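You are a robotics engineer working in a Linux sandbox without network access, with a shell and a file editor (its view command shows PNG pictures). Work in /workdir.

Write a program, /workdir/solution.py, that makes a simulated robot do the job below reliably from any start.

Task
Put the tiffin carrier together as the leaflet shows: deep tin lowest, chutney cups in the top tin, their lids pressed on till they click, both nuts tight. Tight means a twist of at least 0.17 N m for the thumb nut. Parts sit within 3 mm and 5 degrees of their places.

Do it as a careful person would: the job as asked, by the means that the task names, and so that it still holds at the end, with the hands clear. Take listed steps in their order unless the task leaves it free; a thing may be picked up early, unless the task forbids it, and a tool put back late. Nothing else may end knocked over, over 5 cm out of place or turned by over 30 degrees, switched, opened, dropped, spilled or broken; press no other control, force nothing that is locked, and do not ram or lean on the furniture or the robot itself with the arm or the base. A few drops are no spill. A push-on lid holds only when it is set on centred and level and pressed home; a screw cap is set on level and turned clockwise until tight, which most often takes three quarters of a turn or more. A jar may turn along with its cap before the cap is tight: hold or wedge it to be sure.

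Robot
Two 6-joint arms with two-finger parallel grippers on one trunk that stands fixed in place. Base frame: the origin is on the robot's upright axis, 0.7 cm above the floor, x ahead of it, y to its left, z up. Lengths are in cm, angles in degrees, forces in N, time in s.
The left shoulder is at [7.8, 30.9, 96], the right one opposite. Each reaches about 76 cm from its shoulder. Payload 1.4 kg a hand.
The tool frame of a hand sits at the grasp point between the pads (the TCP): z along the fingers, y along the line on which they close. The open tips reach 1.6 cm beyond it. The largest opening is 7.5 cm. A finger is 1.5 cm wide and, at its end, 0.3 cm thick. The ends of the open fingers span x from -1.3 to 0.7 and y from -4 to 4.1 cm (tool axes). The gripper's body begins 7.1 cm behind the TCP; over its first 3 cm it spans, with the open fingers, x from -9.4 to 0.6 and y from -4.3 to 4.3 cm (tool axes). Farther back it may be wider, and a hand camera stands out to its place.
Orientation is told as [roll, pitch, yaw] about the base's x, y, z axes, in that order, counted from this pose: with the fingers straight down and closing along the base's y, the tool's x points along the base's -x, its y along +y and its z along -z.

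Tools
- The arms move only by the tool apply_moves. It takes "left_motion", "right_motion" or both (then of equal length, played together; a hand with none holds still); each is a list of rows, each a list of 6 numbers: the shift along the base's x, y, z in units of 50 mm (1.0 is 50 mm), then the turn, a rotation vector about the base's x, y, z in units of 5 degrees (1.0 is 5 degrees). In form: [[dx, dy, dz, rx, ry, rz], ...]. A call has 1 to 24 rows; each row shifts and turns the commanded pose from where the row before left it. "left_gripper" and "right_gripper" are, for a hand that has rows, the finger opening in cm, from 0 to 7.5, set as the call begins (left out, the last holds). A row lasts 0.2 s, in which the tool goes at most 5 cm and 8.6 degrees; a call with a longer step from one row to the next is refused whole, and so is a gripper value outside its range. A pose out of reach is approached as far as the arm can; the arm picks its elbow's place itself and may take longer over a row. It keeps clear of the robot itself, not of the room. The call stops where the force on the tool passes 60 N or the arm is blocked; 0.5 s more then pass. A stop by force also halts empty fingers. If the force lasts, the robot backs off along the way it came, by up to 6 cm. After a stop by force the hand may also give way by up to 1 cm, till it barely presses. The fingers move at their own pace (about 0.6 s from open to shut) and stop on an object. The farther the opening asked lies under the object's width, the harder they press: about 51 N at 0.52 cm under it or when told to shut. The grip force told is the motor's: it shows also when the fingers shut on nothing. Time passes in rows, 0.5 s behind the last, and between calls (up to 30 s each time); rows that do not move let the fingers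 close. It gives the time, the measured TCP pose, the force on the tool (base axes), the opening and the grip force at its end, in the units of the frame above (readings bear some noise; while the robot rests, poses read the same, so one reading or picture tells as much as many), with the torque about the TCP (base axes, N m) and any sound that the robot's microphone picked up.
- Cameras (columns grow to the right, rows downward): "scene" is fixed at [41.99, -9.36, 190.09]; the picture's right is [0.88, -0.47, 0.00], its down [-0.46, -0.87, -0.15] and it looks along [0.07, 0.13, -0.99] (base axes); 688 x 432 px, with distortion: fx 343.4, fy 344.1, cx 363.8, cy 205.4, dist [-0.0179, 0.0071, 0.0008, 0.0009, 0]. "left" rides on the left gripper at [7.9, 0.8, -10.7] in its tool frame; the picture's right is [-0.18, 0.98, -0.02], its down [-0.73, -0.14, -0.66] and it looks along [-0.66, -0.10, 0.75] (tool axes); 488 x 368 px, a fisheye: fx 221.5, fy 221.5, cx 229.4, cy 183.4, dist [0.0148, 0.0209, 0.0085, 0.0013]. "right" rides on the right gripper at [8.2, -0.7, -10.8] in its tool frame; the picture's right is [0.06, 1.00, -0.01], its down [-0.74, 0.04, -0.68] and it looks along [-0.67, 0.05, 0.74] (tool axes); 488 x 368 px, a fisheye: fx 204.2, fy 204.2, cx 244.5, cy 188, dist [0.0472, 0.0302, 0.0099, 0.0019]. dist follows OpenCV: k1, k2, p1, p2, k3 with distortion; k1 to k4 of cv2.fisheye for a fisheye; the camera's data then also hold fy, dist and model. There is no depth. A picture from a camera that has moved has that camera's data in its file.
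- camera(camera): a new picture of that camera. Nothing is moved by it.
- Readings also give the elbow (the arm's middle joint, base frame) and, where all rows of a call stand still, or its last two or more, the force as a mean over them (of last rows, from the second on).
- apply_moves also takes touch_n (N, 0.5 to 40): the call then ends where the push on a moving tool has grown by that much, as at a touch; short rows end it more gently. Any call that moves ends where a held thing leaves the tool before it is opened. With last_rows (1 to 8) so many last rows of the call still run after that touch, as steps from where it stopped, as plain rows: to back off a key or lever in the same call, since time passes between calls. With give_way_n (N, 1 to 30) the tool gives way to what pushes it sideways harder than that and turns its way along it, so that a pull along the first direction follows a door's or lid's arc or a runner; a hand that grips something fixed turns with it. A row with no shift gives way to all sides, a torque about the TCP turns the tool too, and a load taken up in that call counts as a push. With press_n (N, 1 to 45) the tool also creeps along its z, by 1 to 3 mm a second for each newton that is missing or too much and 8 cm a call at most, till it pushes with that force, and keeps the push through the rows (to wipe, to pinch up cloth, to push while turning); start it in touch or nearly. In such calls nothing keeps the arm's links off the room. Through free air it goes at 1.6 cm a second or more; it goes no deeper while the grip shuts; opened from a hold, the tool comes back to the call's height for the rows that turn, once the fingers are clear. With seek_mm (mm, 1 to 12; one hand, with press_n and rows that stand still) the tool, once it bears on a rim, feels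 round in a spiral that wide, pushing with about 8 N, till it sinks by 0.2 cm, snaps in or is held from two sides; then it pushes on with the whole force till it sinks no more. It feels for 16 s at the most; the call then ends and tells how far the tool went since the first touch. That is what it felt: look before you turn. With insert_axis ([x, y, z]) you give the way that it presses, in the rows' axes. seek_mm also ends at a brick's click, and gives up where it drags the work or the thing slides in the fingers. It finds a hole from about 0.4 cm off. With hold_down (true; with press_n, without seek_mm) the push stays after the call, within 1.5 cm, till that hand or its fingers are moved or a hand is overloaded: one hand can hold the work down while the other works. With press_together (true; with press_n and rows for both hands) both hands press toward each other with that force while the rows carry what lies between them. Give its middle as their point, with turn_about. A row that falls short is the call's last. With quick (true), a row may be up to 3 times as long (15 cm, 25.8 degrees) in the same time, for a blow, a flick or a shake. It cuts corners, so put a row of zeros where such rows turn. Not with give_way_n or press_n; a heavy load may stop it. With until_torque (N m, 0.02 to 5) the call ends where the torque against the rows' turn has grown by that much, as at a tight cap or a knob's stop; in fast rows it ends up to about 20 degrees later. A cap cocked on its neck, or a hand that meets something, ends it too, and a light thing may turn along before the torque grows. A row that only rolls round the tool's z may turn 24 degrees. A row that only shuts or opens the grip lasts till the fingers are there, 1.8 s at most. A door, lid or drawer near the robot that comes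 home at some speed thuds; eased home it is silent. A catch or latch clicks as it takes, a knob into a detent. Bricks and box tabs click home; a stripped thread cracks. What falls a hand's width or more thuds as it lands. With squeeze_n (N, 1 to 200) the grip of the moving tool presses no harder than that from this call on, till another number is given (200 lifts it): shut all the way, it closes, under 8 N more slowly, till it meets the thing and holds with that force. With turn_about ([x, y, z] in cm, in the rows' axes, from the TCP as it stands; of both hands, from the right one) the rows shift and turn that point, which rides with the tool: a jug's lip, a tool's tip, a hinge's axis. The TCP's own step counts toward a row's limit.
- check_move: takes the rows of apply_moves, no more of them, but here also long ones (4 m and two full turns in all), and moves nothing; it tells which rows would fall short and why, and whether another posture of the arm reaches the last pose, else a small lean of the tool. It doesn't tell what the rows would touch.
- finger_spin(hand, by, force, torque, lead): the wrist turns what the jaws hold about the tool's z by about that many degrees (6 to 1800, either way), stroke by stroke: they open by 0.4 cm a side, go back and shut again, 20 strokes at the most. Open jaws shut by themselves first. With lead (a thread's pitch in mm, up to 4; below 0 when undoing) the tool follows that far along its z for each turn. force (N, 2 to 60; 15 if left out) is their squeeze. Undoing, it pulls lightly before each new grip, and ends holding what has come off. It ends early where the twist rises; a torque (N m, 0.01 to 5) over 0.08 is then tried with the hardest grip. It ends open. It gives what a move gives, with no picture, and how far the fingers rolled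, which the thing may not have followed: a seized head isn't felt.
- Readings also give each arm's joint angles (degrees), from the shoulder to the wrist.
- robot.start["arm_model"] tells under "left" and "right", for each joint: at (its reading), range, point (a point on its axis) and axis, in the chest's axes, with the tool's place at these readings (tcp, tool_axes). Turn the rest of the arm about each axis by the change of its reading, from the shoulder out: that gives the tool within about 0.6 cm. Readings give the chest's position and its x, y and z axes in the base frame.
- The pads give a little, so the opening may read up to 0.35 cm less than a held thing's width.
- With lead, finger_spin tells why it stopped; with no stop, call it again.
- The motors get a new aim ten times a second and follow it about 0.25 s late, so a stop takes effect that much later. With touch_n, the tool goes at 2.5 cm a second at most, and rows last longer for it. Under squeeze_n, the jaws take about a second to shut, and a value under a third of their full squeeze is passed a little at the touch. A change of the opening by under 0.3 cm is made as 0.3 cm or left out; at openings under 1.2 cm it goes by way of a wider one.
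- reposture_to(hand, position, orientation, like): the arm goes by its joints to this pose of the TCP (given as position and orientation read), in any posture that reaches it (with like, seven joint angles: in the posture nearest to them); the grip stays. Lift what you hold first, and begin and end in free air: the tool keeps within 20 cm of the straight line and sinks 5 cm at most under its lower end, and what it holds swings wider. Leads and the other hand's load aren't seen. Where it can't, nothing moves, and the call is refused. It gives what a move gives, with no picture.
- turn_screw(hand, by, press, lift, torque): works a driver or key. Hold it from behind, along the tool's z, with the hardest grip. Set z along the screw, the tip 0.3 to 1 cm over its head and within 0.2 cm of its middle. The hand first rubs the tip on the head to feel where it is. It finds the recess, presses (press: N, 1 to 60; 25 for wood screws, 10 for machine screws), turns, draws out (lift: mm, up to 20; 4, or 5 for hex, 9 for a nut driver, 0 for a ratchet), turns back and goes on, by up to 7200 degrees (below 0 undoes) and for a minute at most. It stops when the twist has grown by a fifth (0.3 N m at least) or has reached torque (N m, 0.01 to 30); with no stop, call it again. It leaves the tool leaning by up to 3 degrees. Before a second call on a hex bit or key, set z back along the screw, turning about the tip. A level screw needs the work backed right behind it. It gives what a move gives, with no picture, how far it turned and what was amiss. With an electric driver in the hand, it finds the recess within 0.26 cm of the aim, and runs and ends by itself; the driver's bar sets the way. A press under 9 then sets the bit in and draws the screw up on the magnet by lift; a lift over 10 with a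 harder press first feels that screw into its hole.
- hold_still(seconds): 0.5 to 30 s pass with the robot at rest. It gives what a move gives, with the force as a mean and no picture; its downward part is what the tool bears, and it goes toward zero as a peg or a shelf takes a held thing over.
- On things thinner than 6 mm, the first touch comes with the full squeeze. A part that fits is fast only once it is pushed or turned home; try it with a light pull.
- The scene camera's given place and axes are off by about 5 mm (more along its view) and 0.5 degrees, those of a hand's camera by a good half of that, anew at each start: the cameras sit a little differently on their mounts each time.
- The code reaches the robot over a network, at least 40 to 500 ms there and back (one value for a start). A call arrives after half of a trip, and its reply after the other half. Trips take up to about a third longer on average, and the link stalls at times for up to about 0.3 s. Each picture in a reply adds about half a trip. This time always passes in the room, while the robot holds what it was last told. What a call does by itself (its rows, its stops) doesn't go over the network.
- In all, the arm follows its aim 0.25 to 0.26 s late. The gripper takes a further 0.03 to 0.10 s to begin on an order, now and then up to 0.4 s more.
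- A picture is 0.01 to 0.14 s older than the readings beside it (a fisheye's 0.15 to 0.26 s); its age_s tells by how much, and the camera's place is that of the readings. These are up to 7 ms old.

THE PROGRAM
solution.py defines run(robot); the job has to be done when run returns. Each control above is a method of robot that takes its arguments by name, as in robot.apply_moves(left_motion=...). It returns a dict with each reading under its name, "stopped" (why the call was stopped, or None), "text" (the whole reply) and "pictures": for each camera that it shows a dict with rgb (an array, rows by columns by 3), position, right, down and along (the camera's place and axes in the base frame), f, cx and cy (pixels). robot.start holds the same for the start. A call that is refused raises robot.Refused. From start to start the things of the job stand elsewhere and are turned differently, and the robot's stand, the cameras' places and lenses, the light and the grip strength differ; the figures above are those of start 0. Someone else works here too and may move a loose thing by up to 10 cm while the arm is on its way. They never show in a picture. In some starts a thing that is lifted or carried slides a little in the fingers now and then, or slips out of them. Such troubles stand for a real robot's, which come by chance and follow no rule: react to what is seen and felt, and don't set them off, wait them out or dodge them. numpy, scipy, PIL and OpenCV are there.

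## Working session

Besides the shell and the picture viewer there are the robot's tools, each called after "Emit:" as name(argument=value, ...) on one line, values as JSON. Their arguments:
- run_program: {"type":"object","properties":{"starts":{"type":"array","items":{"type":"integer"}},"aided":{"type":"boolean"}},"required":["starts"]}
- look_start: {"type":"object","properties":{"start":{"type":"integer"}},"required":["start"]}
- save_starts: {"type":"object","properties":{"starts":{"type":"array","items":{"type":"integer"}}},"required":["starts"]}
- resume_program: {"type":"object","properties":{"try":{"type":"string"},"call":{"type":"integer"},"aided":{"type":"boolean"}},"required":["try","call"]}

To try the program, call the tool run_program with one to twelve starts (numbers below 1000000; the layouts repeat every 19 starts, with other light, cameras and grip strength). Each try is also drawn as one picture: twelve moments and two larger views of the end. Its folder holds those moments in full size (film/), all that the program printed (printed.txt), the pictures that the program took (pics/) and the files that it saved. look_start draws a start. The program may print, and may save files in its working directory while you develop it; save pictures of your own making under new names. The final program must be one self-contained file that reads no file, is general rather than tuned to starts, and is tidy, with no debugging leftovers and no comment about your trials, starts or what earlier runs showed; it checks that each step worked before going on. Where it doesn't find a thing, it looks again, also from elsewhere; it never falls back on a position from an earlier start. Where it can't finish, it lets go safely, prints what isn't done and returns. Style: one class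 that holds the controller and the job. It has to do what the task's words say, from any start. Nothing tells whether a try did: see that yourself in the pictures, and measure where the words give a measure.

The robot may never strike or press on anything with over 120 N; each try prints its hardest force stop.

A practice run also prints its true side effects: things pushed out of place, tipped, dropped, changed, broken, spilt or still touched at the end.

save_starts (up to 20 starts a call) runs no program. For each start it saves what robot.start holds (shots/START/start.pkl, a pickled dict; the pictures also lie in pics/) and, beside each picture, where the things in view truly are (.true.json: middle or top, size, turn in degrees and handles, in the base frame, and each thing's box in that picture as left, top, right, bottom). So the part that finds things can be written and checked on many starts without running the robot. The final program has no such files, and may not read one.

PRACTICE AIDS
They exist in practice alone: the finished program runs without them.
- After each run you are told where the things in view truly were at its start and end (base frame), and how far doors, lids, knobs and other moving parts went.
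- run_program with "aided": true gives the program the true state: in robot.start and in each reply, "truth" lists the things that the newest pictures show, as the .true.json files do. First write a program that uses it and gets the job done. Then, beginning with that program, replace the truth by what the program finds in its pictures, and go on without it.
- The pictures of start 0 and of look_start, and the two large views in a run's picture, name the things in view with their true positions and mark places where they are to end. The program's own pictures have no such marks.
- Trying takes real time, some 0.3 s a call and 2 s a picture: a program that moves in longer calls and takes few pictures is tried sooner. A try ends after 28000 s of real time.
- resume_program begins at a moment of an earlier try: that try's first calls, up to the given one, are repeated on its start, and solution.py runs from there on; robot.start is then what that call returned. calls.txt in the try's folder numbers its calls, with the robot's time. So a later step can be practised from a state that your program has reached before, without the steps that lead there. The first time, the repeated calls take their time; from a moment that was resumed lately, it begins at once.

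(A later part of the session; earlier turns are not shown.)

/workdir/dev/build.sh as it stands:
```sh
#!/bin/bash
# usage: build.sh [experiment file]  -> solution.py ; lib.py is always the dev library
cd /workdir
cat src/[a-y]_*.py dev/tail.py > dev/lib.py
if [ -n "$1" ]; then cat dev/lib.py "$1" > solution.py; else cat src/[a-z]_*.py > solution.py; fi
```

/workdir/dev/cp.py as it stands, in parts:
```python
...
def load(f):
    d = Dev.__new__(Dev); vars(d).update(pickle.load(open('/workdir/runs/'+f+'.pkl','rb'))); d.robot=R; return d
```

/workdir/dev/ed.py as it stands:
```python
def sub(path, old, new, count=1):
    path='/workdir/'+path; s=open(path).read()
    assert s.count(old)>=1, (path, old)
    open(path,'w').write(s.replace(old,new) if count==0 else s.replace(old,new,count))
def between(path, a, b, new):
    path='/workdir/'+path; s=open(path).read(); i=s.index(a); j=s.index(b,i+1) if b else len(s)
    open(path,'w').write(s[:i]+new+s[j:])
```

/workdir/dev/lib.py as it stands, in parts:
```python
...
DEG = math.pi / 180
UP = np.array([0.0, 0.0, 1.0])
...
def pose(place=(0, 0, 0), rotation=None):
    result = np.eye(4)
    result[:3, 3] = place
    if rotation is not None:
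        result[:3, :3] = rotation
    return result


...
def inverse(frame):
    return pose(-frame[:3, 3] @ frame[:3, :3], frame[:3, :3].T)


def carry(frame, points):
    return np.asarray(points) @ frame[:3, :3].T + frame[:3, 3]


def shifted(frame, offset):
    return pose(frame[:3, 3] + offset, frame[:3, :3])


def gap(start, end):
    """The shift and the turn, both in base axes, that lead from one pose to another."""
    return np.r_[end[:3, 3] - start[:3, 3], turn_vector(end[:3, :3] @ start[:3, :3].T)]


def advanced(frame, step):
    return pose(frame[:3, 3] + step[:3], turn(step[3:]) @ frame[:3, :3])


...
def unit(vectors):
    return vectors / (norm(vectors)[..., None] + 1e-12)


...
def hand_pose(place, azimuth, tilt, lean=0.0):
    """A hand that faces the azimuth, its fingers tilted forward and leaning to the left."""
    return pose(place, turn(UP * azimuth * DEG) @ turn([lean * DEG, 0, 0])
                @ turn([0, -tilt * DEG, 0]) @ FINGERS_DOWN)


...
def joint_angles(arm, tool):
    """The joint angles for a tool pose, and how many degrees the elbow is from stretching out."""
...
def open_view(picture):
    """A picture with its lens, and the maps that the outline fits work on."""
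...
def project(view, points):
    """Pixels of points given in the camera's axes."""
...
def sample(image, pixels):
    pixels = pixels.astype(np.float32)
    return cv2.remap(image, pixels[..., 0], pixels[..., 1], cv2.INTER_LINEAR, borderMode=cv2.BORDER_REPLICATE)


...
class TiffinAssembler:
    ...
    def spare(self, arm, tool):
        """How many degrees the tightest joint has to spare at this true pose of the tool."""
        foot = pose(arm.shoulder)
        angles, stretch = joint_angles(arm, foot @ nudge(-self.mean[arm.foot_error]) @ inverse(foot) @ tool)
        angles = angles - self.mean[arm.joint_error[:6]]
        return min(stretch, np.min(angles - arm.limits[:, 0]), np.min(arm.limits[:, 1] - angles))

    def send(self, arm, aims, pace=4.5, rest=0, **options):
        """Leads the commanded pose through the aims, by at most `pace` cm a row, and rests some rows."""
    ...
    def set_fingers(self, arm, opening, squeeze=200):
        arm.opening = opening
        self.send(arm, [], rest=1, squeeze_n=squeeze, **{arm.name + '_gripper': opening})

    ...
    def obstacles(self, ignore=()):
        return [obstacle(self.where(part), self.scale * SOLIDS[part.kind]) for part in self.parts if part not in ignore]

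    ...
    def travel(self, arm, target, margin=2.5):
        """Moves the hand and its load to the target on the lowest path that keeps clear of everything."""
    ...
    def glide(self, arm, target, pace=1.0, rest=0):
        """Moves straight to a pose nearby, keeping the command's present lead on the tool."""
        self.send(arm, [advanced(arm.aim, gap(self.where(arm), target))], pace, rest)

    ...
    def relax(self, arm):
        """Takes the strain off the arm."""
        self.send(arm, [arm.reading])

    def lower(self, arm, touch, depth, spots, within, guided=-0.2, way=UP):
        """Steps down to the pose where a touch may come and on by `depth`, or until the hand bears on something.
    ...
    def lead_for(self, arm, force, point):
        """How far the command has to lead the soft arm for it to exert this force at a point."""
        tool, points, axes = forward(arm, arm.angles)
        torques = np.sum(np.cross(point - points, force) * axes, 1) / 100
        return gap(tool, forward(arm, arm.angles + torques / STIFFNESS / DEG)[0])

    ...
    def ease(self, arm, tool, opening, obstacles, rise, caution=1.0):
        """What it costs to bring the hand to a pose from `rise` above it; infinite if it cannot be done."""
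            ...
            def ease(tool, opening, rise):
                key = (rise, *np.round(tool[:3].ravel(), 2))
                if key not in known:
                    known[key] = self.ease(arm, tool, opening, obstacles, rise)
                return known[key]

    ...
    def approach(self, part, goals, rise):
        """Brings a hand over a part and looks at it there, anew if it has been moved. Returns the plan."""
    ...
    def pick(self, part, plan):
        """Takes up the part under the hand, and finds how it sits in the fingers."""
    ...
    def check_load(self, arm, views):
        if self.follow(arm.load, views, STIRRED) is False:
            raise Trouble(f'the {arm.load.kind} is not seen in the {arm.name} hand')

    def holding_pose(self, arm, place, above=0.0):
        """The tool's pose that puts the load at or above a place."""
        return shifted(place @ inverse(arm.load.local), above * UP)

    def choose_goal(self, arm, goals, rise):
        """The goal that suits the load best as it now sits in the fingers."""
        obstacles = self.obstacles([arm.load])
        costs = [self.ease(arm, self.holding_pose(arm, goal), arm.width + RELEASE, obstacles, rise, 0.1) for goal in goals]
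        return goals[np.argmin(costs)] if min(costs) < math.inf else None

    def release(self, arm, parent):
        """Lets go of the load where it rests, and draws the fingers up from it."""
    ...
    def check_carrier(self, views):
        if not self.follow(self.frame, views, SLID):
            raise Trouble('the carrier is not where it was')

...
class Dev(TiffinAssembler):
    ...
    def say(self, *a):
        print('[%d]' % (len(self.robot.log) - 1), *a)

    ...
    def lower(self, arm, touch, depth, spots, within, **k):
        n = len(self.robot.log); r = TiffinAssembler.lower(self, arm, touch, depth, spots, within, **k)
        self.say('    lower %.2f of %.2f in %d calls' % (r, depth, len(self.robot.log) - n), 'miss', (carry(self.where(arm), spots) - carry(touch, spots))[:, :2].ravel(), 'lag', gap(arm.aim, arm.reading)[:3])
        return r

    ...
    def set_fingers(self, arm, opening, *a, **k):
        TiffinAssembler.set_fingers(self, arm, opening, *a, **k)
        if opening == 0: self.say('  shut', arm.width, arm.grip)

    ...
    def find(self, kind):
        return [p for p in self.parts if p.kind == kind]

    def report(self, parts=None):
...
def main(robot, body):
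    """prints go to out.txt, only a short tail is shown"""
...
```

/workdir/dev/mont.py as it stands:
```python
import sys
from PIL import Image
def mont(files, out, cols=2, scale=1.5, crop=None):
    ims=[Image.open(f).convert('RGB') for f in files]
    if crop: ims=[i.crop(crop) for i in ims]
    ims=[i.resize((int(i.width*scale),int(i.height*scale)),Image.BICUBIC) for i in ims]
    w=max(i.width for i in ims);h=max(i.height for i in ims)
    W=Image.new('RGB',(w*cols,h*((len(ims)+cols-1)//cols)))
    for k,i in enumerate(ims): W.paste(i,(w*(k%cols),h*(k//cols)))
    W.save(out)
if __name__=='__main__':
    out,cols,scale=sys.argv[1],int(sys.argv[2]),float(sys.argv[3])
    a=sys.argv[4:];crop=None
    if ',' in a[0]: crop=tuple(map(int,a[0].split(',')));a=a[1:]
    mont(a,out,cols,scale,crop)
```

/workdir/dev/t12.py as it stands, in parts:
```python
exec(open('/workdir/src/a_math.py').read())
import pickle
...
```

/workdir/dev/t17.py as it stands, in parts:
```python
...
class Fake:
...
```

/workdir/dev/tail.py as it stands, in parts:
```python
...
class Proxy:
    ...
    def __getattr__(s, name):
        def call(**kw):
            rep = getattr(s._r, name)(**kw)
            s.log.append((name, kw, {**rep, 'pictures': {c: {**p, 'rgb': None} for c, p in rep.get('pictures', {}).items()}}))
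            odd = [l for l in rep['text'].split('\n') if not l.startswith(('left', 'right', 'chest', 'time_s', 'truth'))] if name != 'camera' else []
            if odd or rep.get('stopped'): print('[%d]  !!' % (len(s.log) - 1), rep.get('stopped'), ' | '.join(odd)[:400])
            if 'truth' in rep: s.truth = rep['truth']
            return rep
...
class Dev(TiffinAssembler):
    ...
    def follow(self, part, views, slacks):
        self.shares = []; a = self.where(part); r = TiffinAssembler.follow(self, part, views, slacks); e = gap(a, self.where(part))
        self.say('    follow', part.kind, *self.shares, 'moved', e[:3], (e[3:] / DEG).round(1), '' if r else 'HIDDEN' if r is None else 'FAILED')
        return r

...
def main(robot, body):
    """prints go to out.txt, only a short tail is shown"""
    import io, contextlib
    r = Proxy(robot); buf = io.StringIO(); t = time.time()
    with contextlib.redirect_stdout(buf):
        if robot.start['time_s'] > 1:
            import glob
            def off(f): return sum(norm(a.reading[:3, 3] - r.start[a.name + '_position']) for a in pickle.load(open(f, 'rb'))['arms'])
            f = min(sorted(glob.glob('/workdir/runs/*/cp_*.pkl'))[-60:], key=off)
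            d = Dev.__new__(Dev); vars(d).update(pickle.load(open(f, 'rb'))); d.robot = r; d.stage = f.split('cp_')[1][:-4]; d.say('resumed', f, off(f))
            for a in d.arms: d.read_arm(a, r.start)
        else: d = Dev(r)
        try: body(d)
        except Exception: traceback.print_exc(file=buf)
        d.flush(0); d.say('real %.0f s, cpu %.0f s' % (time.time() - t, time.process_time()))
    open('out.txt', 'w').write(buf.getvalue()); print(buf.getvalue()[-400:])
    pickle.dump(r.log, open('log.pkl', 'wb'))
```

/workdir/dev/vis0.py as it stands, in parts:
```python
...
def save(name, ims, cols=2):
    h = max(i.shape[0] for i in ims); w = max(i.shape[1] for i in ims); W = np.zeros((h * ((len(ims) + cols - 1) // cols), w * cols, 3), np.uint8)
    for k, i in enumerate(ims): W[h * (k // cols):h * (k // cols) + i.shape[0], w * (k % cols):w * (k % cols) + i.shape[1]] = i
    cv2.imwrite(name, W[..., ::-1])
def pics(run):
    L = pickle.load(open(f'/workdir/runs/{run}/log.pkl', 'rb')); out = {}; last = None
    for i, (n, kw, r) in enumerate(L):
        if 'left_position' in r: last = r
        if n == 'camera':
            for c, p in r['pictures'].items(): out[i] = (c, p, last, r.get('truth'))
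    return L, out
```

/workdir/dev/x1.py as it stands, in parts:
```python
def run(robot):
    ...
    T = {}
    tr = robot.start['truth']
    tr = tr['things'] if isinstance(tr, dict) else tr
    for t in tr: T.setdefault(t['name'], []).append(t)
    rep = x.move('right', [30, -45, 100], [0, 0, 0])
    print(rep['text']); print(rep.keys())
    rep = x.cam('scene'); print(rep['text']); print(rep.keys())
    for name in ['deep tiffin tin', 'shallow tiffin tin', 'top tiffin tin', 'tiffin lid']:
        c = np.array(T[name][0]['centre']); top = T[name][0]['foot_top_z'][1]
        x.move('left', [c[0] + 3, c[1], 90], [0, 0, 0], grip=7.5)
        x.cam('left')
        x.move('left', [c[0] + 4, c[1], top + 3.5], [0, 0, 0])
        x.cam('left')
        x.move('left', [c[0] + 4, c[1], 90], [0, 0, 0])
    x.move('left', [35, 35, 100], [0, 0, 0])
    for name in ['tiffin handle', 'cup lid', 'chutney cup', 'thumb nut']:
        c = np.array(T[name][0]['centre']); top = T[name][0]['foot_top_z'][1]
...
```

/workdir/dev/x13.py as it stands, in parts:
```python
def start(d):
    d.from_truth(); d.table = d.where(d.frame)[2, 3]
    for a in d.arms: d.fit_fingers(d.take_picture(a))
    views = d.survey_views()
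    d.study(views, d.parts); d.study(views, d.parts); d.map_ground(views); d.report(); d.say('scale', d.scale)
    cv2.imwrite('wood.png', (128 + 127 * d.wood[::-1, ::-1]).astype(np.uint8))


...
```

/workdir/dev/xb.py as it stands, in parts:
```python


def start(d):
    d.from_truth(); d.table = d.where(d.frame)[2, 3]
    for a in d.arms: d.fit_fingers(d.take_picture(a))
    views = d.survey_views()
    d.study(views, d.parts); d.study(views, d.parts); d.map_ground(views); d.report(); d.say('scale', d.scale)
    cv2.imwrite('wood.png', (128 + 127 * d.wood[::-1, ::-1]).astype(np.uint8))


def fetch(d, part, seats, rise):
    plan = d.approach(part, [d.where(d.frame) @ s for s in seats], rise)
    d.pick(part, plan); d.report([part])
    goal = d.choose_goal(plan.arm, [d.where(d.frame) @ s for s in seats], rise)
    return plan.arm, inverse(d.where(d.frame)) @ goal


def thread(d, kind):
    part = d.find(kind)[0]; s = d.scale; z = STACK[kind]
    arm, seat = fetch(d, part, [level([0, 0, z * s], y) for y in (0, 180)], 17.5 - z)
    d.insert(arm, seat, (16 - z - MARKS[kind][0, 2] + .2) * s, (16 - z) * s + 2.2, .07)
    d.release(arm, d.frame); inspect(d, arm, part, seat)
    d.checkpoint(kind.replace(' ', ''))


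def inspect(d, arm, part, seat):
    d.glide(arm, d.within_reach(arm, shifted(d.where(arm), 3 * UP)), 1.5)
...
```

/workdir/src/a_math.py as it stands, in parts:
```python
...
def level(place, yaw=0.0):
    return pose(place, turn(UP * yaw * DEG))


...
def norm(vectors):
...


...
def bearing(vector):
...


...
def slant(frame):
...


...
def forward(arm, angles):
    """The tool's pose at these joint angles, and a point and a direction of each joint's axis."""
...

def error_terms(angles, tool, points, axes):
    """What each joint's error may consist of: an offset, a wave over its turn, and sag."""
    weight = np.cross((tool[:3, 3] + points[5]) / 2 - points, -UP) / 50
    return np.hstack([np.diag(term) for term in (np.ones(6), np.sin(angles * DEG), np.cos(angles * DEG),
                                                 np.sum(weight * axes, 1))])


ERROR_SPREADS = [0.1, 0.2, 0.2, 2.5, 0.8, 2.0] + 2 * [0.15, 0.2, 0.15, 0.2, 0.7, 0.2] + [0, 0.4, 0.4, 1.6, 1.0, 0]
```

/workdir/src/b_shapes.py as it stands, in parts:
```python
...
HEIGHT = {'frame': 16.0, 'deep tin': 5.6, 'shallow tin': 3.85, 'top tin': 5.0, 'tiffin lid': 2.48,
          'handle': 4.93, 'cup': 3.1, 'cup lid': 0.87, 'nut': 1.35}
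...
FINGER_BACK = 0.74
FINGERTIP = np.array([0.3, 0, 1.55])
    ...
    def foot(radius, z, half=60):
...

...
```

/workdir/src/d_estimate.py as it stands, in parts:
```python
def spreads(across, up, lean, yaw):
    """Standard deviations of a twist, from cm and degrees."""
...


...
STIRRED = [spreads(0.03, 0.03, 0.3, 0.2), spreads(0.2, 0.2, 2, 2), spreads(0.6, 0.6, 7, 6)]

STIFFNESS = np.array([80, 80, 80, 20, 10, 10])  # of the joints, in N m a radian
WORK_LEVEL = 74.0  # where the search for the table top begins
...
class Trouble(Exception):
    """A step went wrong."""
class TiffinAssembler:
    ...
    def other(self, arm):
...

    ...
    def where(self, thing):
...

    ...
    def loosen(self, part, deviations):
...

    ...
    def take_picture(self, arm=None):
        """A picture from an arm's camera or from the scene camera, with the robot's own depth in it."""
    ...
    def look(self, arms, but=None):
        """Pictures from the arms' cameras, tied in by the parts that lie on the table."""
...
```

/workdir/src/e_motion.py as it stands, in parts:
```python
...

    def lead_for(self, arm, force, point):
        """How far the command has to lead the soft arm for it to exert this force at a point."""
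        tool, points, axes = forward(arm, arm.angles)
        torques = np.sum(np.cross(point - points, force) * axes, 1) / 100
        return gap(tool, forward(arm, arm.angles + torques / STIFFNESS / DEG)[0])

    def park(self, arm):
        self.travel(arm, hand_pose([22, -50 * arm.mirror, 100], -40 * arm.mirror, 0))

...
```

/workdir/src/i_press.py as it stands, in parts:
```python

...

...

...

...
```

```bash
cd /workdir/runs; cut -c1-330 024_start10/out.txt
```

```text
[0] resumed /workdir/runs/021_start10/cp_holding.pkl 3.560651312996524
[0] lag [ 0.18  0.02  0.14 -0.01 -0.   -0.  ]
[2]   shut 2.27 16.3
[3]  !! stopped in row 10 (right hand): the torque grew by the amount asked; the commanded pose is now the measured one stopped in row 10 (right hand): the torque grew by the amount asked; the commanded pose is now the measured one
[3] STROKE 0 off [ 0.16 -0.53  0.06] [ 0.6  0.1 63.2] M [-0.12  0.03  0.  ] [ 0.14  0.02 -0.02] F [-2.3 -0.9  0.4] 2.27 holder [0.5 1.  0.9]
[4] after rest [0.01 0.   0.01 0.   0.   0.  ] [ 0.03 -0.01  0.02]
[5] nut         true [56.0, -7.6, 89.1] -1.0 0 err [-0.78  0.31  0.45] yaw 6.5 tilt 0.5
[5] frame       true [56.8, -1.0, 81.6] -96.0 0 err [-0.41  0.17 -0.03] yaw -3.5 tilt 0.1
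[8] lag [ 0.02  0.04  0.39 -0.19 -0.38  0.23]
[10]   shut 2.32 16.0
[11]  !! stopped in row 10 (right hand): the torque grew by the amount asked; the commanded pose is now the measured one stopped in row 10 (right hand): the torque grew by the amount asked; the commanded pose is now the measured one
[11] STROKE 1 off [-0.23 -0.49 -0.55] [ 0.2  0.8 60.9] M [-0.09  0.08  0.06] [ 0.14  0.   -0.02] F [-1.8 -1.6  0.2] 2.3 holder [-0.1  0.3 -0.3]
[12] after rest [-0.02  0.04  0.03 -0.    0.   -0.  ] [ 0.09 -0.04  0.02]
[13] nut         true [55.6, -7.6, 89.1] -44.0 0 err [-0.38  0.31  0.45] yaw 49.5 tilt 0.5
[13] frame       true [56.6, -1.0, 81.6] -98.0 0 err [-0.21  0.17 -0.03] yaw -1.5 tilt 0.1
[16] lag [-0.01  0.07  0.34 -0.02 -0.04  0.11]
[20]   shut 2.27 16.3
[21] STROKE 2 off [-0.04 -0.21  0.03] [-0.5  0.3  0.6] M [ 0.07 -0.06  0.17] [-0.05 -0.05  0.  ] F [-3.7 -2.6  0. ] 2.24 holder [-0.2 -0.5  1.1]
[23] nut         true [55.1, -7.5, 89.1] -61.0 0 err [0.12 0.21 0.45] yaw 66.5 tilt 0.5
[23] frame       true [56.3, -1.0, 81.6] -101.0 0 err [ 0.09  0.17 -0.03] yaw 1.5 tilt 0.1
[26] lag [ 0.02  0.36  0.29 -0.21 -0.12  0.13]
[32]   shut 2.32 16.7
[33] step 1 off [-0.27  0.02 -0.09] [0.4 0.7 0.5] M [-0.02 -0.13  0.12] F [5.5 0.7 1.1] 2.32 holder [-0.3  0.7  0.1]
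[34] step 2 off [-0.32  0.06 -0.05] [0.5 0.9 0.5] M [ 0.01 -0.04  0.13] F [ 7.6 -0.2  0.9] 2.3 holder [1.1 0.  1.8]
[35] step 3 off [-0.37  0.1  -0.11] [0.7 0.7 0.7] M [ 0.1  -0.03  0.08] F [4.4 0.1 0.4] 2.27 holder [0.7 0.8 1.6]
[36] step 4 off [-0.35  0.12 -0.11] [0.6 0.6 1.2] M [-0.04 -0.05  0.18] F [ 2.9 -0.1  1.2] 2.27 holder [0.1 0.5 0.6]
[37] step 5 off [-0.35  0.18 -0.14] [0.4 0.4 1.4] M [-0.06 -0.02  0.17] F [ 3.5 -0.2  0.8] 2.27 holder [-0.1 -0.2  2.3]
[38] step 6 off [-0.29  0.26 -0.11] [0.2 0.4 1.5] M [-0.05  0.06  0.26] F [6.2 0.4 1.1] 2.3 holder [ 0.8  0.6 -1.9]
[40] nut         true [55.8, -7.5, 89.1] -69.0 0 err [-0.58  0.21  0.45] yaw 74.5 tilt 0.5
[40] frame       true [56.7, -0.9, 81.6] -98.0 0 err [-0.31  0.07 -0.03] yaw -1.5 tilt 0.1
[43] lag [ 0.13  0.12  0.43  0.13 -0.74 -0.03]
[45]   shut 2.27 26.4
[46] step 1 off [-0.24  0.25  0.04] [0.6 0.3 0.9] M [ 0.04 -0.24  0.12] F [ 0.3 -1.1  1.1] 2.27 holder [0.2 0.6 0.5]
[47] step 2 off [-0.3   0.21 -0.  ] [0.9 0.2 1.6] M [ 0.01 -0.11  0.34] F [ 6.  -0.1  2.5] 2.3 holder [1.  0.6 0.9]
[48] step 3 off [-0.35  0.41  0.03] [0.9 0.  1.7] M [0.   0.   0.28] F [ 9.4 -0.9  1.1] 2.3 holder [ 1.1  0.1 -0.6]
[49] step 4 off [-0.26  0.38  0.  ] [1.1 0.1 1.7] M [ 0.02 -0.01  0.25] F [5.8 1.  1.4] 2.3 holder [0.4 0.6 0.9]
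[50] step 5 off [-0.16  0.26 -0.02] [0.8 0.  1.5] M [-0.06  0.12  0.23] F [6.3 0.4 0.9] 2.27 holder [ 0.9 -0.4  0.7]
[51] step 6 off [-0.35  0.42 -0.11] [0.8 0.2 2.8] M [-0.08 -0.07  0.34] F [-1.  -1.5  2.2] 2.24 holder [0.4 0.6 1.6]
[53] nut         true [55.4, -7.4, 89.1] -76.0 0 err [-0.18  0.11  0.45] yaw 81.5 tilt 0.5
[53] frame       true [56.6, -0.8, 81.6] -100.0 0 err [-0.21 -0.03 -0.03] yaw 0.5 tilt 0.1
[56] lag [ 0.03  0.09  0.21  0.   -0.3  -0.1 ]
[58]   shut 2.21 54.5
[59] step 1 off [-0.68  0.22  0.03] [0.6 0.5 1.8] M [-0.03 -0.21  0.47] F [ 3.8 -0.6  1.9] 2.21 holder [1.2 1.2 1.1]
[60] step 2 off [-1.03  0.62  0.  ] [0.9 0.9 3.3] M [-0.07 -0.32  0.59] F [ 2.  -0.8  2.9] 2.21 holder [ 1.9 -0.2  1.1]
[61] step 3 off [-1.44  0.97 -0.05] [1.4 1.2 4.1] M [-0.08 -0.36  0.46] F [-1.8 -1.5  2.4] 2.24 holder [ 3.4 -0.2  0.2]
[62] step 4 off [-1.77  1.34 -0.  ] [1.6 1.3 5.2] M [ 0.   -0.31  0.82] F [ 3.4 -0.6  3.1] 2.24 holder [4.1 0.2 0.3]
[63] step 5 off [-1.75  1.43 -0.05] [1.6 1.5 5.8] M [ 0.02 -0.28  0.68] F [ 0.3 -1.1  2.1] 2.27 holder [4.8 1.4 0.5]
[64] step 6 off [-1.72  1.54 -0.04] [1.5 1.8 5.5] M [-0.03 -0.27  0.56] F [0.  1.1 1.9] 2.3 holder [ 4.7 -0.7  0.5]
[66] nut         true [54.0, -5.9, 89.1] -88.0 0 err [ 1.22 -1.39  0.45] yaw -86.5 tilt 0.5
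[66] frame       true [56.4, 0.3, 81.6] -111.0 0 err [-0.01 -1.13 -0.03] yaw 11.5 tilt 0.1
[69] lag [-0.57  0.55  0.14  0.12  1.07  0.59]
[69] real 195 s, cpu 2 s
```

```bash
cd /workdir/dev; cat > tr.py <<'EOF'
import pickle,sys
L=pickle.load(open(f'/workdir/runs/{sys.argv[1]}/log.pkl','rb')); names=sys.argv[2].split(','); a=int(sys.argv[3]) if sys.argv[3:] else 0; b=int(sys.argv[4]) if sys.argv[4:] else 99999
last=None
for i,(n,kw,rep) in enumerate(L):
    if n=='camera' and a<=i<=b:
        o=' | '.join('%s %s y%d t%d'%(t['name'][-6:],t['centre'],t['yaw'],t['tilt']) for t in rep['truth'] if any(k in t['name'] for k in names) and t['centre'][2]>80)
        if o!=last: print(i,o)
        last=o
EOF
python3 tr.py 021_start10 "tiffin lid,handle,nut" 180; python3 tr.py 024_start10 "tiffin lid,handle,nut"; cd ../runs/024_start10; ls pics/*.png; python3 ../../dev/mont.py /workdir/v/a.png 3 2.2 130,50,330,230 pics/*.png
```

```text
181 in lid [56.5, -1.2, 88.6] y82 t0 | handle [56.5, -1.0, 90.6] y82 t0 | mb nut [55.6, -7.7, 89.2] y144 t0
188 in lid [56.5, -1.1, 88.6] y82 t0 | handle [56.6, -1.0, 90.6] y82 t0 | mb nut [55.6, -7.7, 89.2] y29 t0
197 in lid [56.6, -1.1, 88.6] y82 t0 | handle [56.6, -0.9, 90.6] y83 t0 | mb nut [55.7, -7.7, 89.2] y-85 t0
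212 in lid [56.7, -1.1, 88.6] y83 t1 | handle [56.8, -1.0, 90.6] y83 t1 | mb nut [55.9, -7.7, 89.1] y162 t0
226 in lid [56.7, -1.2, 89.0] y83 t4 | handle [56.8, -1.2, 91.0] y84 t4 | mb nut [56.0, -7.6, 89.1] y51 t0
5 in lid [56.7, -1.2, 89.1] y83 t6 | handle [56.8, -1.2, 91.1] y84 t6 | mb nut [56.0, -7.6, 89.1] y-1 t0
13 in lid [56.5, -1.2, 89.1] y81 t6 | handle [57.9, -1.6, 91.1] y70 t6 | mb nut [55.6, -7.6, 89.1] y-44 t0
23 in lid [56.3, -1.1, 89.2] y79 t6 | handle [57.8, -1.6, 91.1] y67 t6 | mb nut [55.1, -7.5, 89.1] y-61 t0
40 in lid [56.7, -1.0, 89.2] y81 t6 | handle [58.2, -1.5, 91.2] y70 t6 | mb nut [55.8, -7.5, 89.1] y-69 t0
53 in lid [56.6, -1.0, 89.4] y79 t9 | handle [58.0, -1.6, 91.4] y68 t9 | mb nut [55.4, -7.4, 89.1] y-76 t0
66 in lid [56.4, 0.1, 89.4] y67 t9 | handle [57.7, -0.8, 91.4] y56 t9 | mb nut [54.0, -5.9, 89.1] y-88 t0
pics/896_right.png
pics/904_right.png
pics/914_right.png
pics/932_right.png
pics/945_right.png
pics/958_right.png
```

View /workdir/v/a.png

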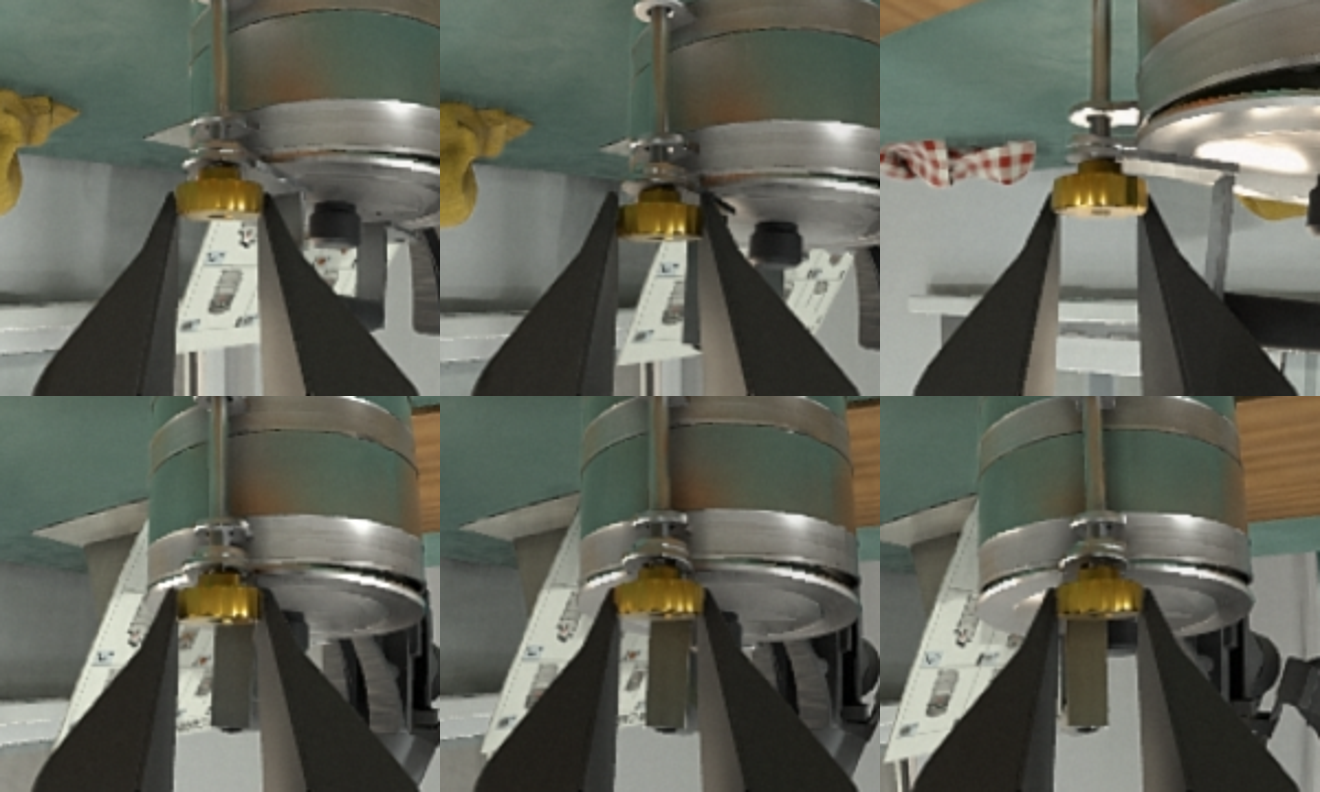

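```bash
cd /workdir/dev; sed -i 's/STIFFNESS = np.array(\[80, 80, 80, 20, 10, 10\])/STIFFNESS = np.array([80, 80, 80, 10, 10, 10])/' ../src/d_estimate.py; cat xb.py > x14.py; cat >> x14.py <<'EOF'
def touch(d, arm, lid):
    top = carry(d.where(lid), HEIGHT['cup lid'] * d.scale * UP); obstacles = d.obstacles([lid]); best = None
    for az in range(0, 360, 10):
        for tilt in range(0, 50, 3):
            tool = hand_pose(top, az, tilt) @ pose([-min(FINGER_BACK, 0.1 + tilt / 15), 0, -1.55])
            c = (tilt / 20) ** 2 + d.ease(arm, shifted(tool, -.1 * UP), 0, [o for o in obstacles], 3) if d.spare(arm, tool) > 4 else 99
            if best is None or c < best[0]: best = c, tool, tilt
    d.say('press pose', best[0], best[2]); tool = best[1]
    d.set_fingers(arm, 0); d.travel(arm, shifted(tool, 3 * UP)); d.check_carrier(d.look([arm]))
    tool = shifted(tool, carry(d.where(lid), HEIGHT['cup lid'] * d.scale * UP) - top); d.report([lid, d.frame])
    d.lower(arm, shifted(tool, .2 * UP), .3, [FINGERTIP], .12)


def body(d):
    arm = d.right; lid = d.find('cup lid')[2]
    def tell(*a):
        e = gap(t0, d.where(arm)); tip = carry(d.where(arm), FINGERTIP) - carry(t0, FINGERTIP)
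        d.say(*a, arm.force, 'tip', tip, 'turn', (e[3:] / DEG).round(1), 'lag', gap(arm.aim, arm.reading)[:3], (joint_angles(arm, arm.aim)[0] - arm.angles).round())
    touch(d, arm, lid); t0 = d.where(arm); base = arm.reading; point = carry(arm.reading, FINGERTIP)
    aims = [advanced(base, d.lead_for(arm, -f * UP, point)) for f in range(0, 46)]
    try:
        for f in range(5, 46, 5):
            d.send(arm, aims[f - 4:f + 1], 1.5); tell('ff', f)
            if f % 10 == 0: d.rested = True; d.take_picture(d.left); d.report([lid, d.frame])
        d.send(arm, aims[::-2], 2.5); tell('back')
    except Trouble: tell('stopped')
    d.relax(arm); d.glide(arm, shifted(d.where(arm), 4 * UP), .6, rest=1)
    for axis in ([0, 0, -1], None):
        touch(d, arm, lid); t0 = d.where(arm)
        axis = axis or list(unit(d.lead_for(arm, -10 * UP, carry(arm.reading, FINGERTIP))[:3]))
        for f in (15, 30):
            try: rep = d.send(arm, [], rest=15, press_n=f, insert_axis=axis)
            except Trouble: pass
            tell('press_n', f, np.array(axis))
            d.rested = True; d.take_picture(d.left); d.report([lid, d.frame])
            d.send(arm, [], rest=1); tell('after')
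        d.glide(arm, shifted(d.where(arm), 5 * UP), .6, rest=1); tell('up')


def run(robot):
    main(robot, body)
EOF
./build.sh dev/x14.py
```

```text
(no output)
```

Emit:
resume_program(try="023_start10", call=696, aided=true)

```text
start 10: the program ran to its end; ended at 727 s after 46 calls; force stops 0; side effects: tf top is still touched; tf cover2 is still touched; picture: runs/025_start10/film.png
truly, at the start (base frame, cm): tiffin frame middle [55.7, -0.4, 81.6], turned -103.0 degrees; deep tiffin tin middle [44.7, 32.2, 77.4], turned -3.0 degrees; shallow tiffin tin middle [42.6, 18.3, 76.5], turned 150.0 degrees; top tiffin tin middle [60.2, 18.3, 77.1], turned -45.0 degrees; tiffin lid middle [60.1, 34.5, 75.9], turned 144.0 degrees; tiffin handle middle [62.8, -26.8, 77.1], turned 88.0 degrees; chutney cup middle [44.0, -34.9, 76.2], turned -105.0 degrees; chutney cup middle [41.6, 4.8, 75.4], turned 60.0 degrees; chutney cup middle [37.8, -30.8, 75.4], turned 80.0 degrees; cup lid middle [53.0, -14.8, 75.1], turned -52.0 degrees; cup lid middle [51.0, -26.6, 75.1], turned 67.0 degrees; cup lid middle [41.3, -7.3, 74.3], turned -71.0 degrees; thumb nut middle [56.8, -39.1, 74.6], turned 124.0 degrees; thumb nut middle [64.4, -7.7, 74.6], turned 17.0 degrees; cup board middle [53.5, -24.0, 74.3], turned -87.0 degrees; tin board middle [52.8, 25.7, 74.3], turned -90.0 degrees
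truly, at the end (base frame, cm): tiffin frame middle [58.1, 1.6, 82.5], turned -89.0 degrees; deep tiffin tin middle [57.4, 1.1, 78.5], turned -89.0 degrees; shallow tiffin tin middle [58.2, 1.7, 82.6], turned 91.0 degrees; top tiffin tin middle [59.0, 2.2, 86.3], turned -89.0 degrees; tiffin lid middle [60.1, 34.5, 75.9], turned 144.0 degrees; tiffin handle middle [62.8, -26.8, 77.1], turned 88.0 degrees; chutney cup middle [60.5, -0.4, 86.1], turned 102.0 degrees; chutney cup middle [60.4, 4.7, 85.5], turned -162.0 degrees; cup lid middle [56.3, 2.4, 88.0], turned -74.0 degrees; cup lid middle [51.0, -26.6, 75.1], turned 67.0 degrees; cup lid middle [60.8, 4.9, 86.8], turned 4.0 degrees; thumb nut middle [56.8, -39.1, 74.6], turned 124.0 degrees; thumb nut middle [64.4, -7.7, 74.6], turned 17.0 degrees; tin board middle [52.8, 25.7, 74.3], turned -90.0 degrees; cup board middle [53.5, -24.0, 74.3], turned -87.0 degrees; tiffin leaflet middle [88.3, 37.3, 87.2], turned -92.0 degrees
~~~~~^^^^^^^^^^^^^
  File "solution.py", line 1544, in touch
    d.set_fingers(arm, 0); d.travel(arm, shifted(tool, 3 * UP)); d.check_carrier(d.look([arm]))
                           ~~~~~~~~^^^^^^^^^^^^^^^^^^^^^^^^^^^^
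  File "solution.py", line 995, in travel
    raise Trouble(f'the {arm.name} arm finds no free path')
<run_path>.Trouble: the right arm finds no free path
[46] real 73 s, cpu 2 s
```

```bash
cd /workdir/runs; cut -c1-230 025_start10/out.txt
```

```text
[0] resumed /workdir/runs/023_start10/cp_lid2.pkl 0.038284271247456286
[0] press pose 4.802140479412228 39
[1]   shut 0.0 36.6
[4]     follow frame 0.64/898 0.64/898 0.64/901 moved [ 0.    0.04 -0.  ] [0.  0.  0.1] 
[4] cup lid     true [57.1, 2.6, 86.7] 6.0 0 err [ 0.   -0.04 -0.07] yaw -2.1 tilt 0.8
[4] frame       true [55.8, -0.2, 81.6] -86.0 0 err [-0.02  0.08 -0.1 ] yaw -0.4 tilt 0.1
[17]     lower 0.30 of 0.30 in 13 calls miss [0.21 0.16] lag [0.49 0.28 1.26]
[18] ff 5 [-7.  -3.3  3.3] tip [-0.08 -0.03 -0.11] turn [-0.1 -0.1 -0. ] lag [1.85 1.19 3.52] [-0.  2.  1.  4. -0.  0.]
[19] ff 10 [-1.3 -1.2  9.1] tip [-0.15 -0.06 -0.29] turn [-0.3  0.5 -0. ] lag [3.95 2.51 6.64] [-0.  4.  3.  7. -0.  0.]
[20] cup lid     true [57.3, 2.7, 86.7] 6.0 0 err [-0.2  -0.14 -0.07] yaw -2.1 tilt 0.8
[20] frame       true [55.8, -0.2, 81.6] -86.0 0 err [-0.02  0.08 -0.1 ] yaw -0.4 tilt 0.1
[21] ff 15 [ 0.7  1.6 14.9] tip [-0.23 -0.28 -0.5 ] turn [-0.5  0.8 -0.1] lag [6.21 3.76 9.37] [ 0.  6.  4. 10. -0.  0.]
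[22]  !! None heard: snap
[22] ff 20 [ 0.8  1.2 19.4] tip [-0.54 -0.35 -1.  ] turn [-1.   1.7 -0. ] lag [ 8.4   5.25 11.47] [ 0.  8.  5. 13. -0.  0.]
[23] cup lid     true [57.3, 2.7, 86.6] 6.0 0 err [-0.2  -0.14  0.03] yaw -2.1 tilt 0.8
[23] frame       true [55.8, -0.2, 81.6] -86.0 0 err [-0.02  0.08 -0.1 ] yaw -0.4 tilt 0.1
[24] ff 25 [ 2.5  1.4 25.2] tip [-0.55 -0.49 -1.21] turn [-1.1  2.  -0.1] lag [10.99  6.75 13.46] [ 0. 10.  7. 17. -0.  0.]
[25]  !! stopped in row 5 (right hand): the arm was blocked (hand on something outside); the commanded pose is now the measured one stops so far: 1 | stopped in row 5 (right hand): the arm was blocked (hand on something outside); 
[25] stopped [-5.2 -2.8 -0.5] tip [0.5  0.32 0.18] turn [ 0.9 -1.2 -0.2] lag [0. 0. 0.] [ 0.  0. -0.  0.  0. -0.]
[26]  !! None stops so far: 1
[27]  !! None stops so far: 1
[27] press pose 4.801228830906421 39
[28]  !! None stops so far: 1
[28]   shut 0.0 36.9
[29]  !! None stops so far: 1
[30]     follow frame 0.67/984 0.67/987 0.66/986 moved [ 0.03  0.07 -0.  ] [ 0.   0.  -0.1] 
[30] cup lid     true [57.2, 2.6, 86.6] 5.0 0 err [-0.07 -0.   -0.  ] yaw -1.2 tilt 0.8
[30] frame       true [55.8, -0.1, 81.6] -87.0 0 err [ 0.01  0.05 -0.1 ] yaw 0.5 tilt 0.1
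[31]  !! None stops so far: 1
[32]  !! None stops so far: 1
[33]  !! None stops so far: 1
[34]  !! None stops so far: 1
[35]  !! None stops so far: 1
[36]  !! None stops so far: 1
[37]  !! None stops so far: 1
[38]  !! None stops so far: 1
[38]     lower 0.25 of 0.30 in 8 calls miss [-0.06  0.1 ] lag [-1.27 -0.69 -2.18]
[39]  !! None stops so far: 1
[39] press_n 15 [ 0  0 -1] [-0.9 -0.2  6.4] tip [ 3.06  1.63 -0.31] turn [ 5.3 -9.1 -0.5] lag [ 1.61  0.83 -2.65] [ 0. -1. -8. 14. -1. -0.]
[40] cup lid     true [58.8, 3.7, 86.7] 2.0 5 err [-1.67 -1.1  -0.1 ] yaw 1.8 tilt 0.8
[40] frame       true [56.9, 0.8, 81.8] -90.0 3 err [-1.09 -0.85 -0.3 ] yaw 3.5 tilt 0.1
[41]  !! None stops so far: 1
[41] after [-0.9 -1.7  7.5] tip [ 3.06  1.63 -0.3 ] turn [ 5.3 -9.1 -0.5] lag [ 1.61  0.83 -2.64] [ 0. -1. -8. 14. -1. -0.]
[42]  !! None stops so far: 1
[42] press_n 30 [ 0  0 -1] [-1.4 -1.4 11.8] tip [ 6.76  3.98 -1.78] turn [ 11.7 -18.9  -0.7] lag [ 5.17  3.09 -4.35] [  0.  -6. -10.  33.  -1.  -0.]
[43] cup lid     true [58.0, 3.5, 88.4] -74.0 22 err [-0.87 -0.9  -1.8 ] yaw 77.8 tilt 0.8
[43] frame       true [59.2, 2.3, 82.8] -88.0 22 err [-3.39 -2.35 -1.3 ] yaw 1.5 tilt 0.1
[44]  !! None stops so far: 1
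[44] after [-1.9 -1.5 12.4] tip [ 6.76  3.98 -1.78] turn [ 11.7 -18.9  -0.7] lag [ 5.17  3.09 -4.35] [  0.  -6. -10.  33.  -1.  -0.]
[45]  !! None stops so far: 1
[45] up [ 0.7 -0.2  8.2] tip [ 5.22  2.96 -0.95] turn [  8.9 -14.6  -0.6] lag [ 3.68  2.09 -8.41] [  0.  -0. -27.  39.  -1.  -0.]
[45] press pose 4.814129746598593 39
[46]  !! None stops so far: 1
[46]   shut 0.0 37.7
Traceback (most recent call last):
  File "solution.py", line 1501, in main
    try: body(d)
         ~~~~^^^
  File "solution.py", line 1564, in body
    touch(d, arm, lid); t0 = d.where(arm)
    ~~~~~^^^^^^^^^^^^^
  File "solution.py", line 1544, in touch
    d.set_fingers(arm, 0); d.travel(arm, shifted(tool, 3 * UP)); d.check_carrier(d.look([arm]))
                           ~~~~~~~~^^^^^^^^^^^^^^^^^^^^^^^^^^^^
  File "solution.py", line 995, in travel
    raise Trouble(f'the {arm.name} arm finds no free path')
<run_path>.Trouble: the right arm finds no free path
[46] real 73 s, cpu 2 s
```

```bash
cd /workdir/dev; cat > t27.py <<'EOF'
from t17 import *
import vis0
ims=[]
G=np.stack(np.meshgrid(np.arange(84,26,-.33),np.arange(52,-56,-.33),0,indexing='ij'),-1)[:,:,0]
for k in range(19):
    f=Fake(k); v=open_view(f.start['pictures']['scene']); F=[t for t in f.truth if t['name']=='tiffin frame'][0]; z=F['foot_top_z'][0]
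    im=sample(v.rgb,project(v,carry(inverse(v.given),G+z*UP)))
    for x in (40,50,60): im[int((84-x)/.33),::4]=(255,255,0)
    im[::4,int(52/.33)]=(255,255,0)
    cv2.putText(im,'%d: %.0f %.0f y%d'%(k,*F['centre'][:2],F['yaw']),(3,14),0,.5,(255,0,0),2); ims.append(im)
vis0.save('/workdir/v/a.png',ims,4)
EOF
python3 t27.py
```

```text
(no output)
```

View /workdir/v/a.png

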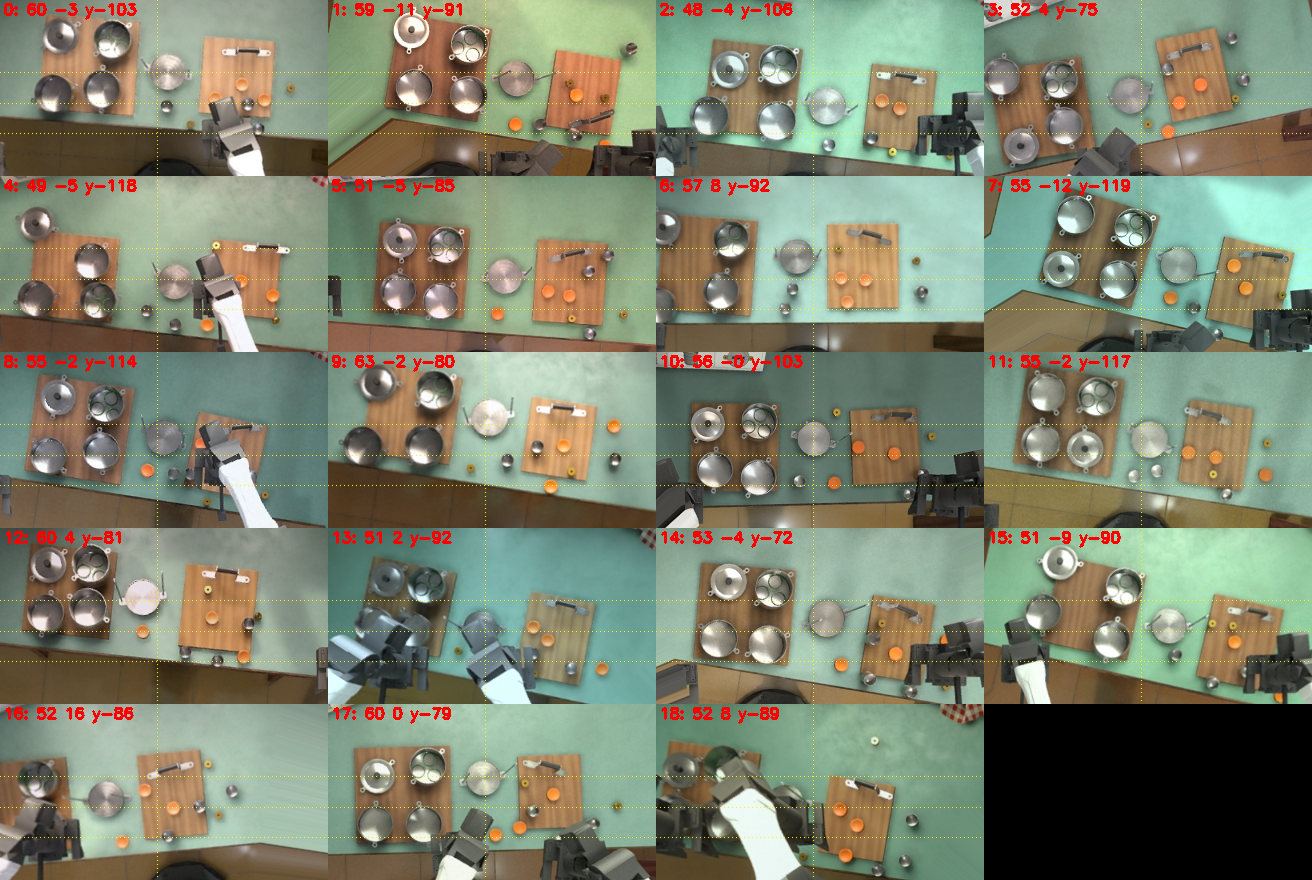

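```bash
cd /workdir/dev; cat >> /workdir/src/i_press.py <<'EOF'

    def plan_press(self, lid):
        """The arm, and its tool's pose on the lid, that press hardest for a given lead of the command."""
        top, obstacles = carry(self.where(lid), self.scale * HEIGHT[lid.kind] * UP), self.obstacles([lid])
        best = Record(cost=math.inf)
        for arm, aside, tilt in itertools.product(self.arms, range(-45, 46, 15), range(0, 55, 3)):
            tool = hand_pose(top, bearing(top - arm.foot) + aside, tilt)
            tool = tool @ pose([-min(FINGER_BACK, 0.1 + tilt / 15), 0, -FINGERTIP[2]])
            cost = 0.3 * self.ease(arm, tool, 0, obstacles, 3)
            if cost < best.cost:
                cost += strain(lead(arm, joint_angles(arm, tool)[0], -30 * UP, top)) * 8
                if cost < best.cost:
                    best = Record(cost=cost, arm=arm, tool=shifted(tool, -self.where(lid)[:3, 3]))
        if best.cost == math.inf:
            raise Trouble('no hand reaches a cup lid to press it')
        return best.arm, best.tool

    def press(self, lid):
        """Presses a lid with shut fingertips, ever harder, and tells whether it clicked."""
        arm, offset = self.plan_press(lid)

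        def above(height):
            return shifted(offset, self.where(lid)[:3, 3] + height * UP)

        self.park(self.other(arm))
        self.set_fingers(arm, 0)
        self.travel(arm, above(3))
        self.check_carrier(self.look([arm]))
        self.lower(arm, above(0.2), 0.25, [FINGERTIP], 0.15)
        base, angles, aims, clicks = arm.reading, arm.angles, [], []
        for force in np.arange(2.5, 48, 2.5):
            step = lead(arm, angles, -force * UP, carry(base, FINGERTIP))
            slid = norm((carry(arm.reading, FINGERTIP) - carry(base, FINGERTIP))[:2])
            if any(clicks[:-1]) or strain(step) > 1 or slid > 1.5:
                break
            aims.append(advanced(base, step))
            clicks.append(any(sound in self.send(arm, aims[-1:], 1.0).get('heard', '') for sound in ('snap',)))
        self.send(arm, aims[::-1] + [base, shifted(base, 4 * UP)], 2.5, rest=1)
        self.loosen(lid, spreads(0.05, 0.15, 1, 0))
        return any(clicks)
EOF
python3 - <<'EOF'
from ed import *
between('src/e_motion.py','    def lead_for(','    def park(','')
sub('src/d_estimate.py','STIFFNESS = np.array([80, 80, 80, 10, 10, 10])  # of the joints, in N m a radian\n','')
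sub('src/a_math.py','def error_terms(','''def lead(arm, angles, force, point):
    """How far the command has to lead the soft arm for it to exert this force at a point."""
    tool, points, axes = forward(arm, angles)
    torques = np.sum(np.cross(point - points, force) * axes, 1) / 100
    return gap(tool, forward(arm, angles + torques / STIFFNESS / DEG)[0])


def strain(step):
    """A lead of the command, as a share of the most that is asked of an arm."""
    return max(norm(step[:3]) / 21.5, norm(step[3:]) / DEG / 37)


def error_terms(''')
sub('src/a_math.py','ERROR_SPREADS = [','STIFFNESS = np.array([80, 80, 80, 10, 10, 10])  # of the joints, in N m a radian\nERROR_SPREADS = [')
sub('dev/tail.py',"'time_s', 'truth'))]","'time_s', 'truth', 'stops so far'))]")
import pickle
L=pickle.load(open('/workdir/runs/025_start10/log.pkl','rb')); print({k:v for k,v in L[22][2].items() if not k.startswith(('left','right','truth','text'))})
EOF
cat xb.py > x15.py; cat >> x15.py <<'EOF'
def body(d):
    start(d); s = d.scale
    near = lambda p: norm(d.where(p)[:2, 3] - d.right.foot[:2]) + 3 * max(0, slant(d.where(p)) - 4)
    d.check_carrier = lambda v: 0
    for cup, lid in list(zip(sorted(d.find('cup'), key=near), sorted(d.find('cup lid'), key=near)))[:2]:
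        goals = lambda: [level(carry(d.where(cup), s * 2.58 * UP), y) for y in range(0, 360, 15)]
        plan = d.approach(lid, goals(), 4); d.pick(lid, plan); arm = plan.arm
        seat = inverse(d.where(cup)) @ d.choose_goal(arm, goals(), 4); above = lambda h: d.holding_pose(arm, d.where(cup) @ seat, h)
        d.travel(arm, above(4)); v = d.look([arm], but=cup); d.check_load(arm, v); d.follow(cup, v, STIRRED)
        d.lower(arm, above(.7), .6, [lid.local[:3, 3]], .07); d.release(arm, None); d.follow(lid, d.look([arm], but=lid), STIRRED); d.report([lid, cup])
        n = len(d.robot.log); ok = d.press(lid)
        d.say('PRESS', ok, [('%.0f' % r[arm.name + '_ft_force'][2]) + ('!' if r.get('heard') else '') for _, _, r in d.robot.log[n:] if r.get(arm.name + '_ft_force', [0, 0, 0])[2] > 4])
        d.follow(lid, d.look([arm], but=lid), STIRRED); d.report([lid, cup])


def run(robot):
    main(robot, body)
EOF
sed -i 's/print(buf.getvalue()\[-400:\])/print(buf.getvalue()[-150:])/' tail.py; ./build.sh dev/x15.py
```

```text
{'stopped': None, 'time_s': 699.0, 'chest position': [-0.02, -0.01, 96.0], 'chest axes': [[1.0, 0.0, 0.0004], [0.0, 1.0, 0.0], [-0.0004, 0.0, 1.0]], 'heard': 'snap', 'pictures': {}}
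```

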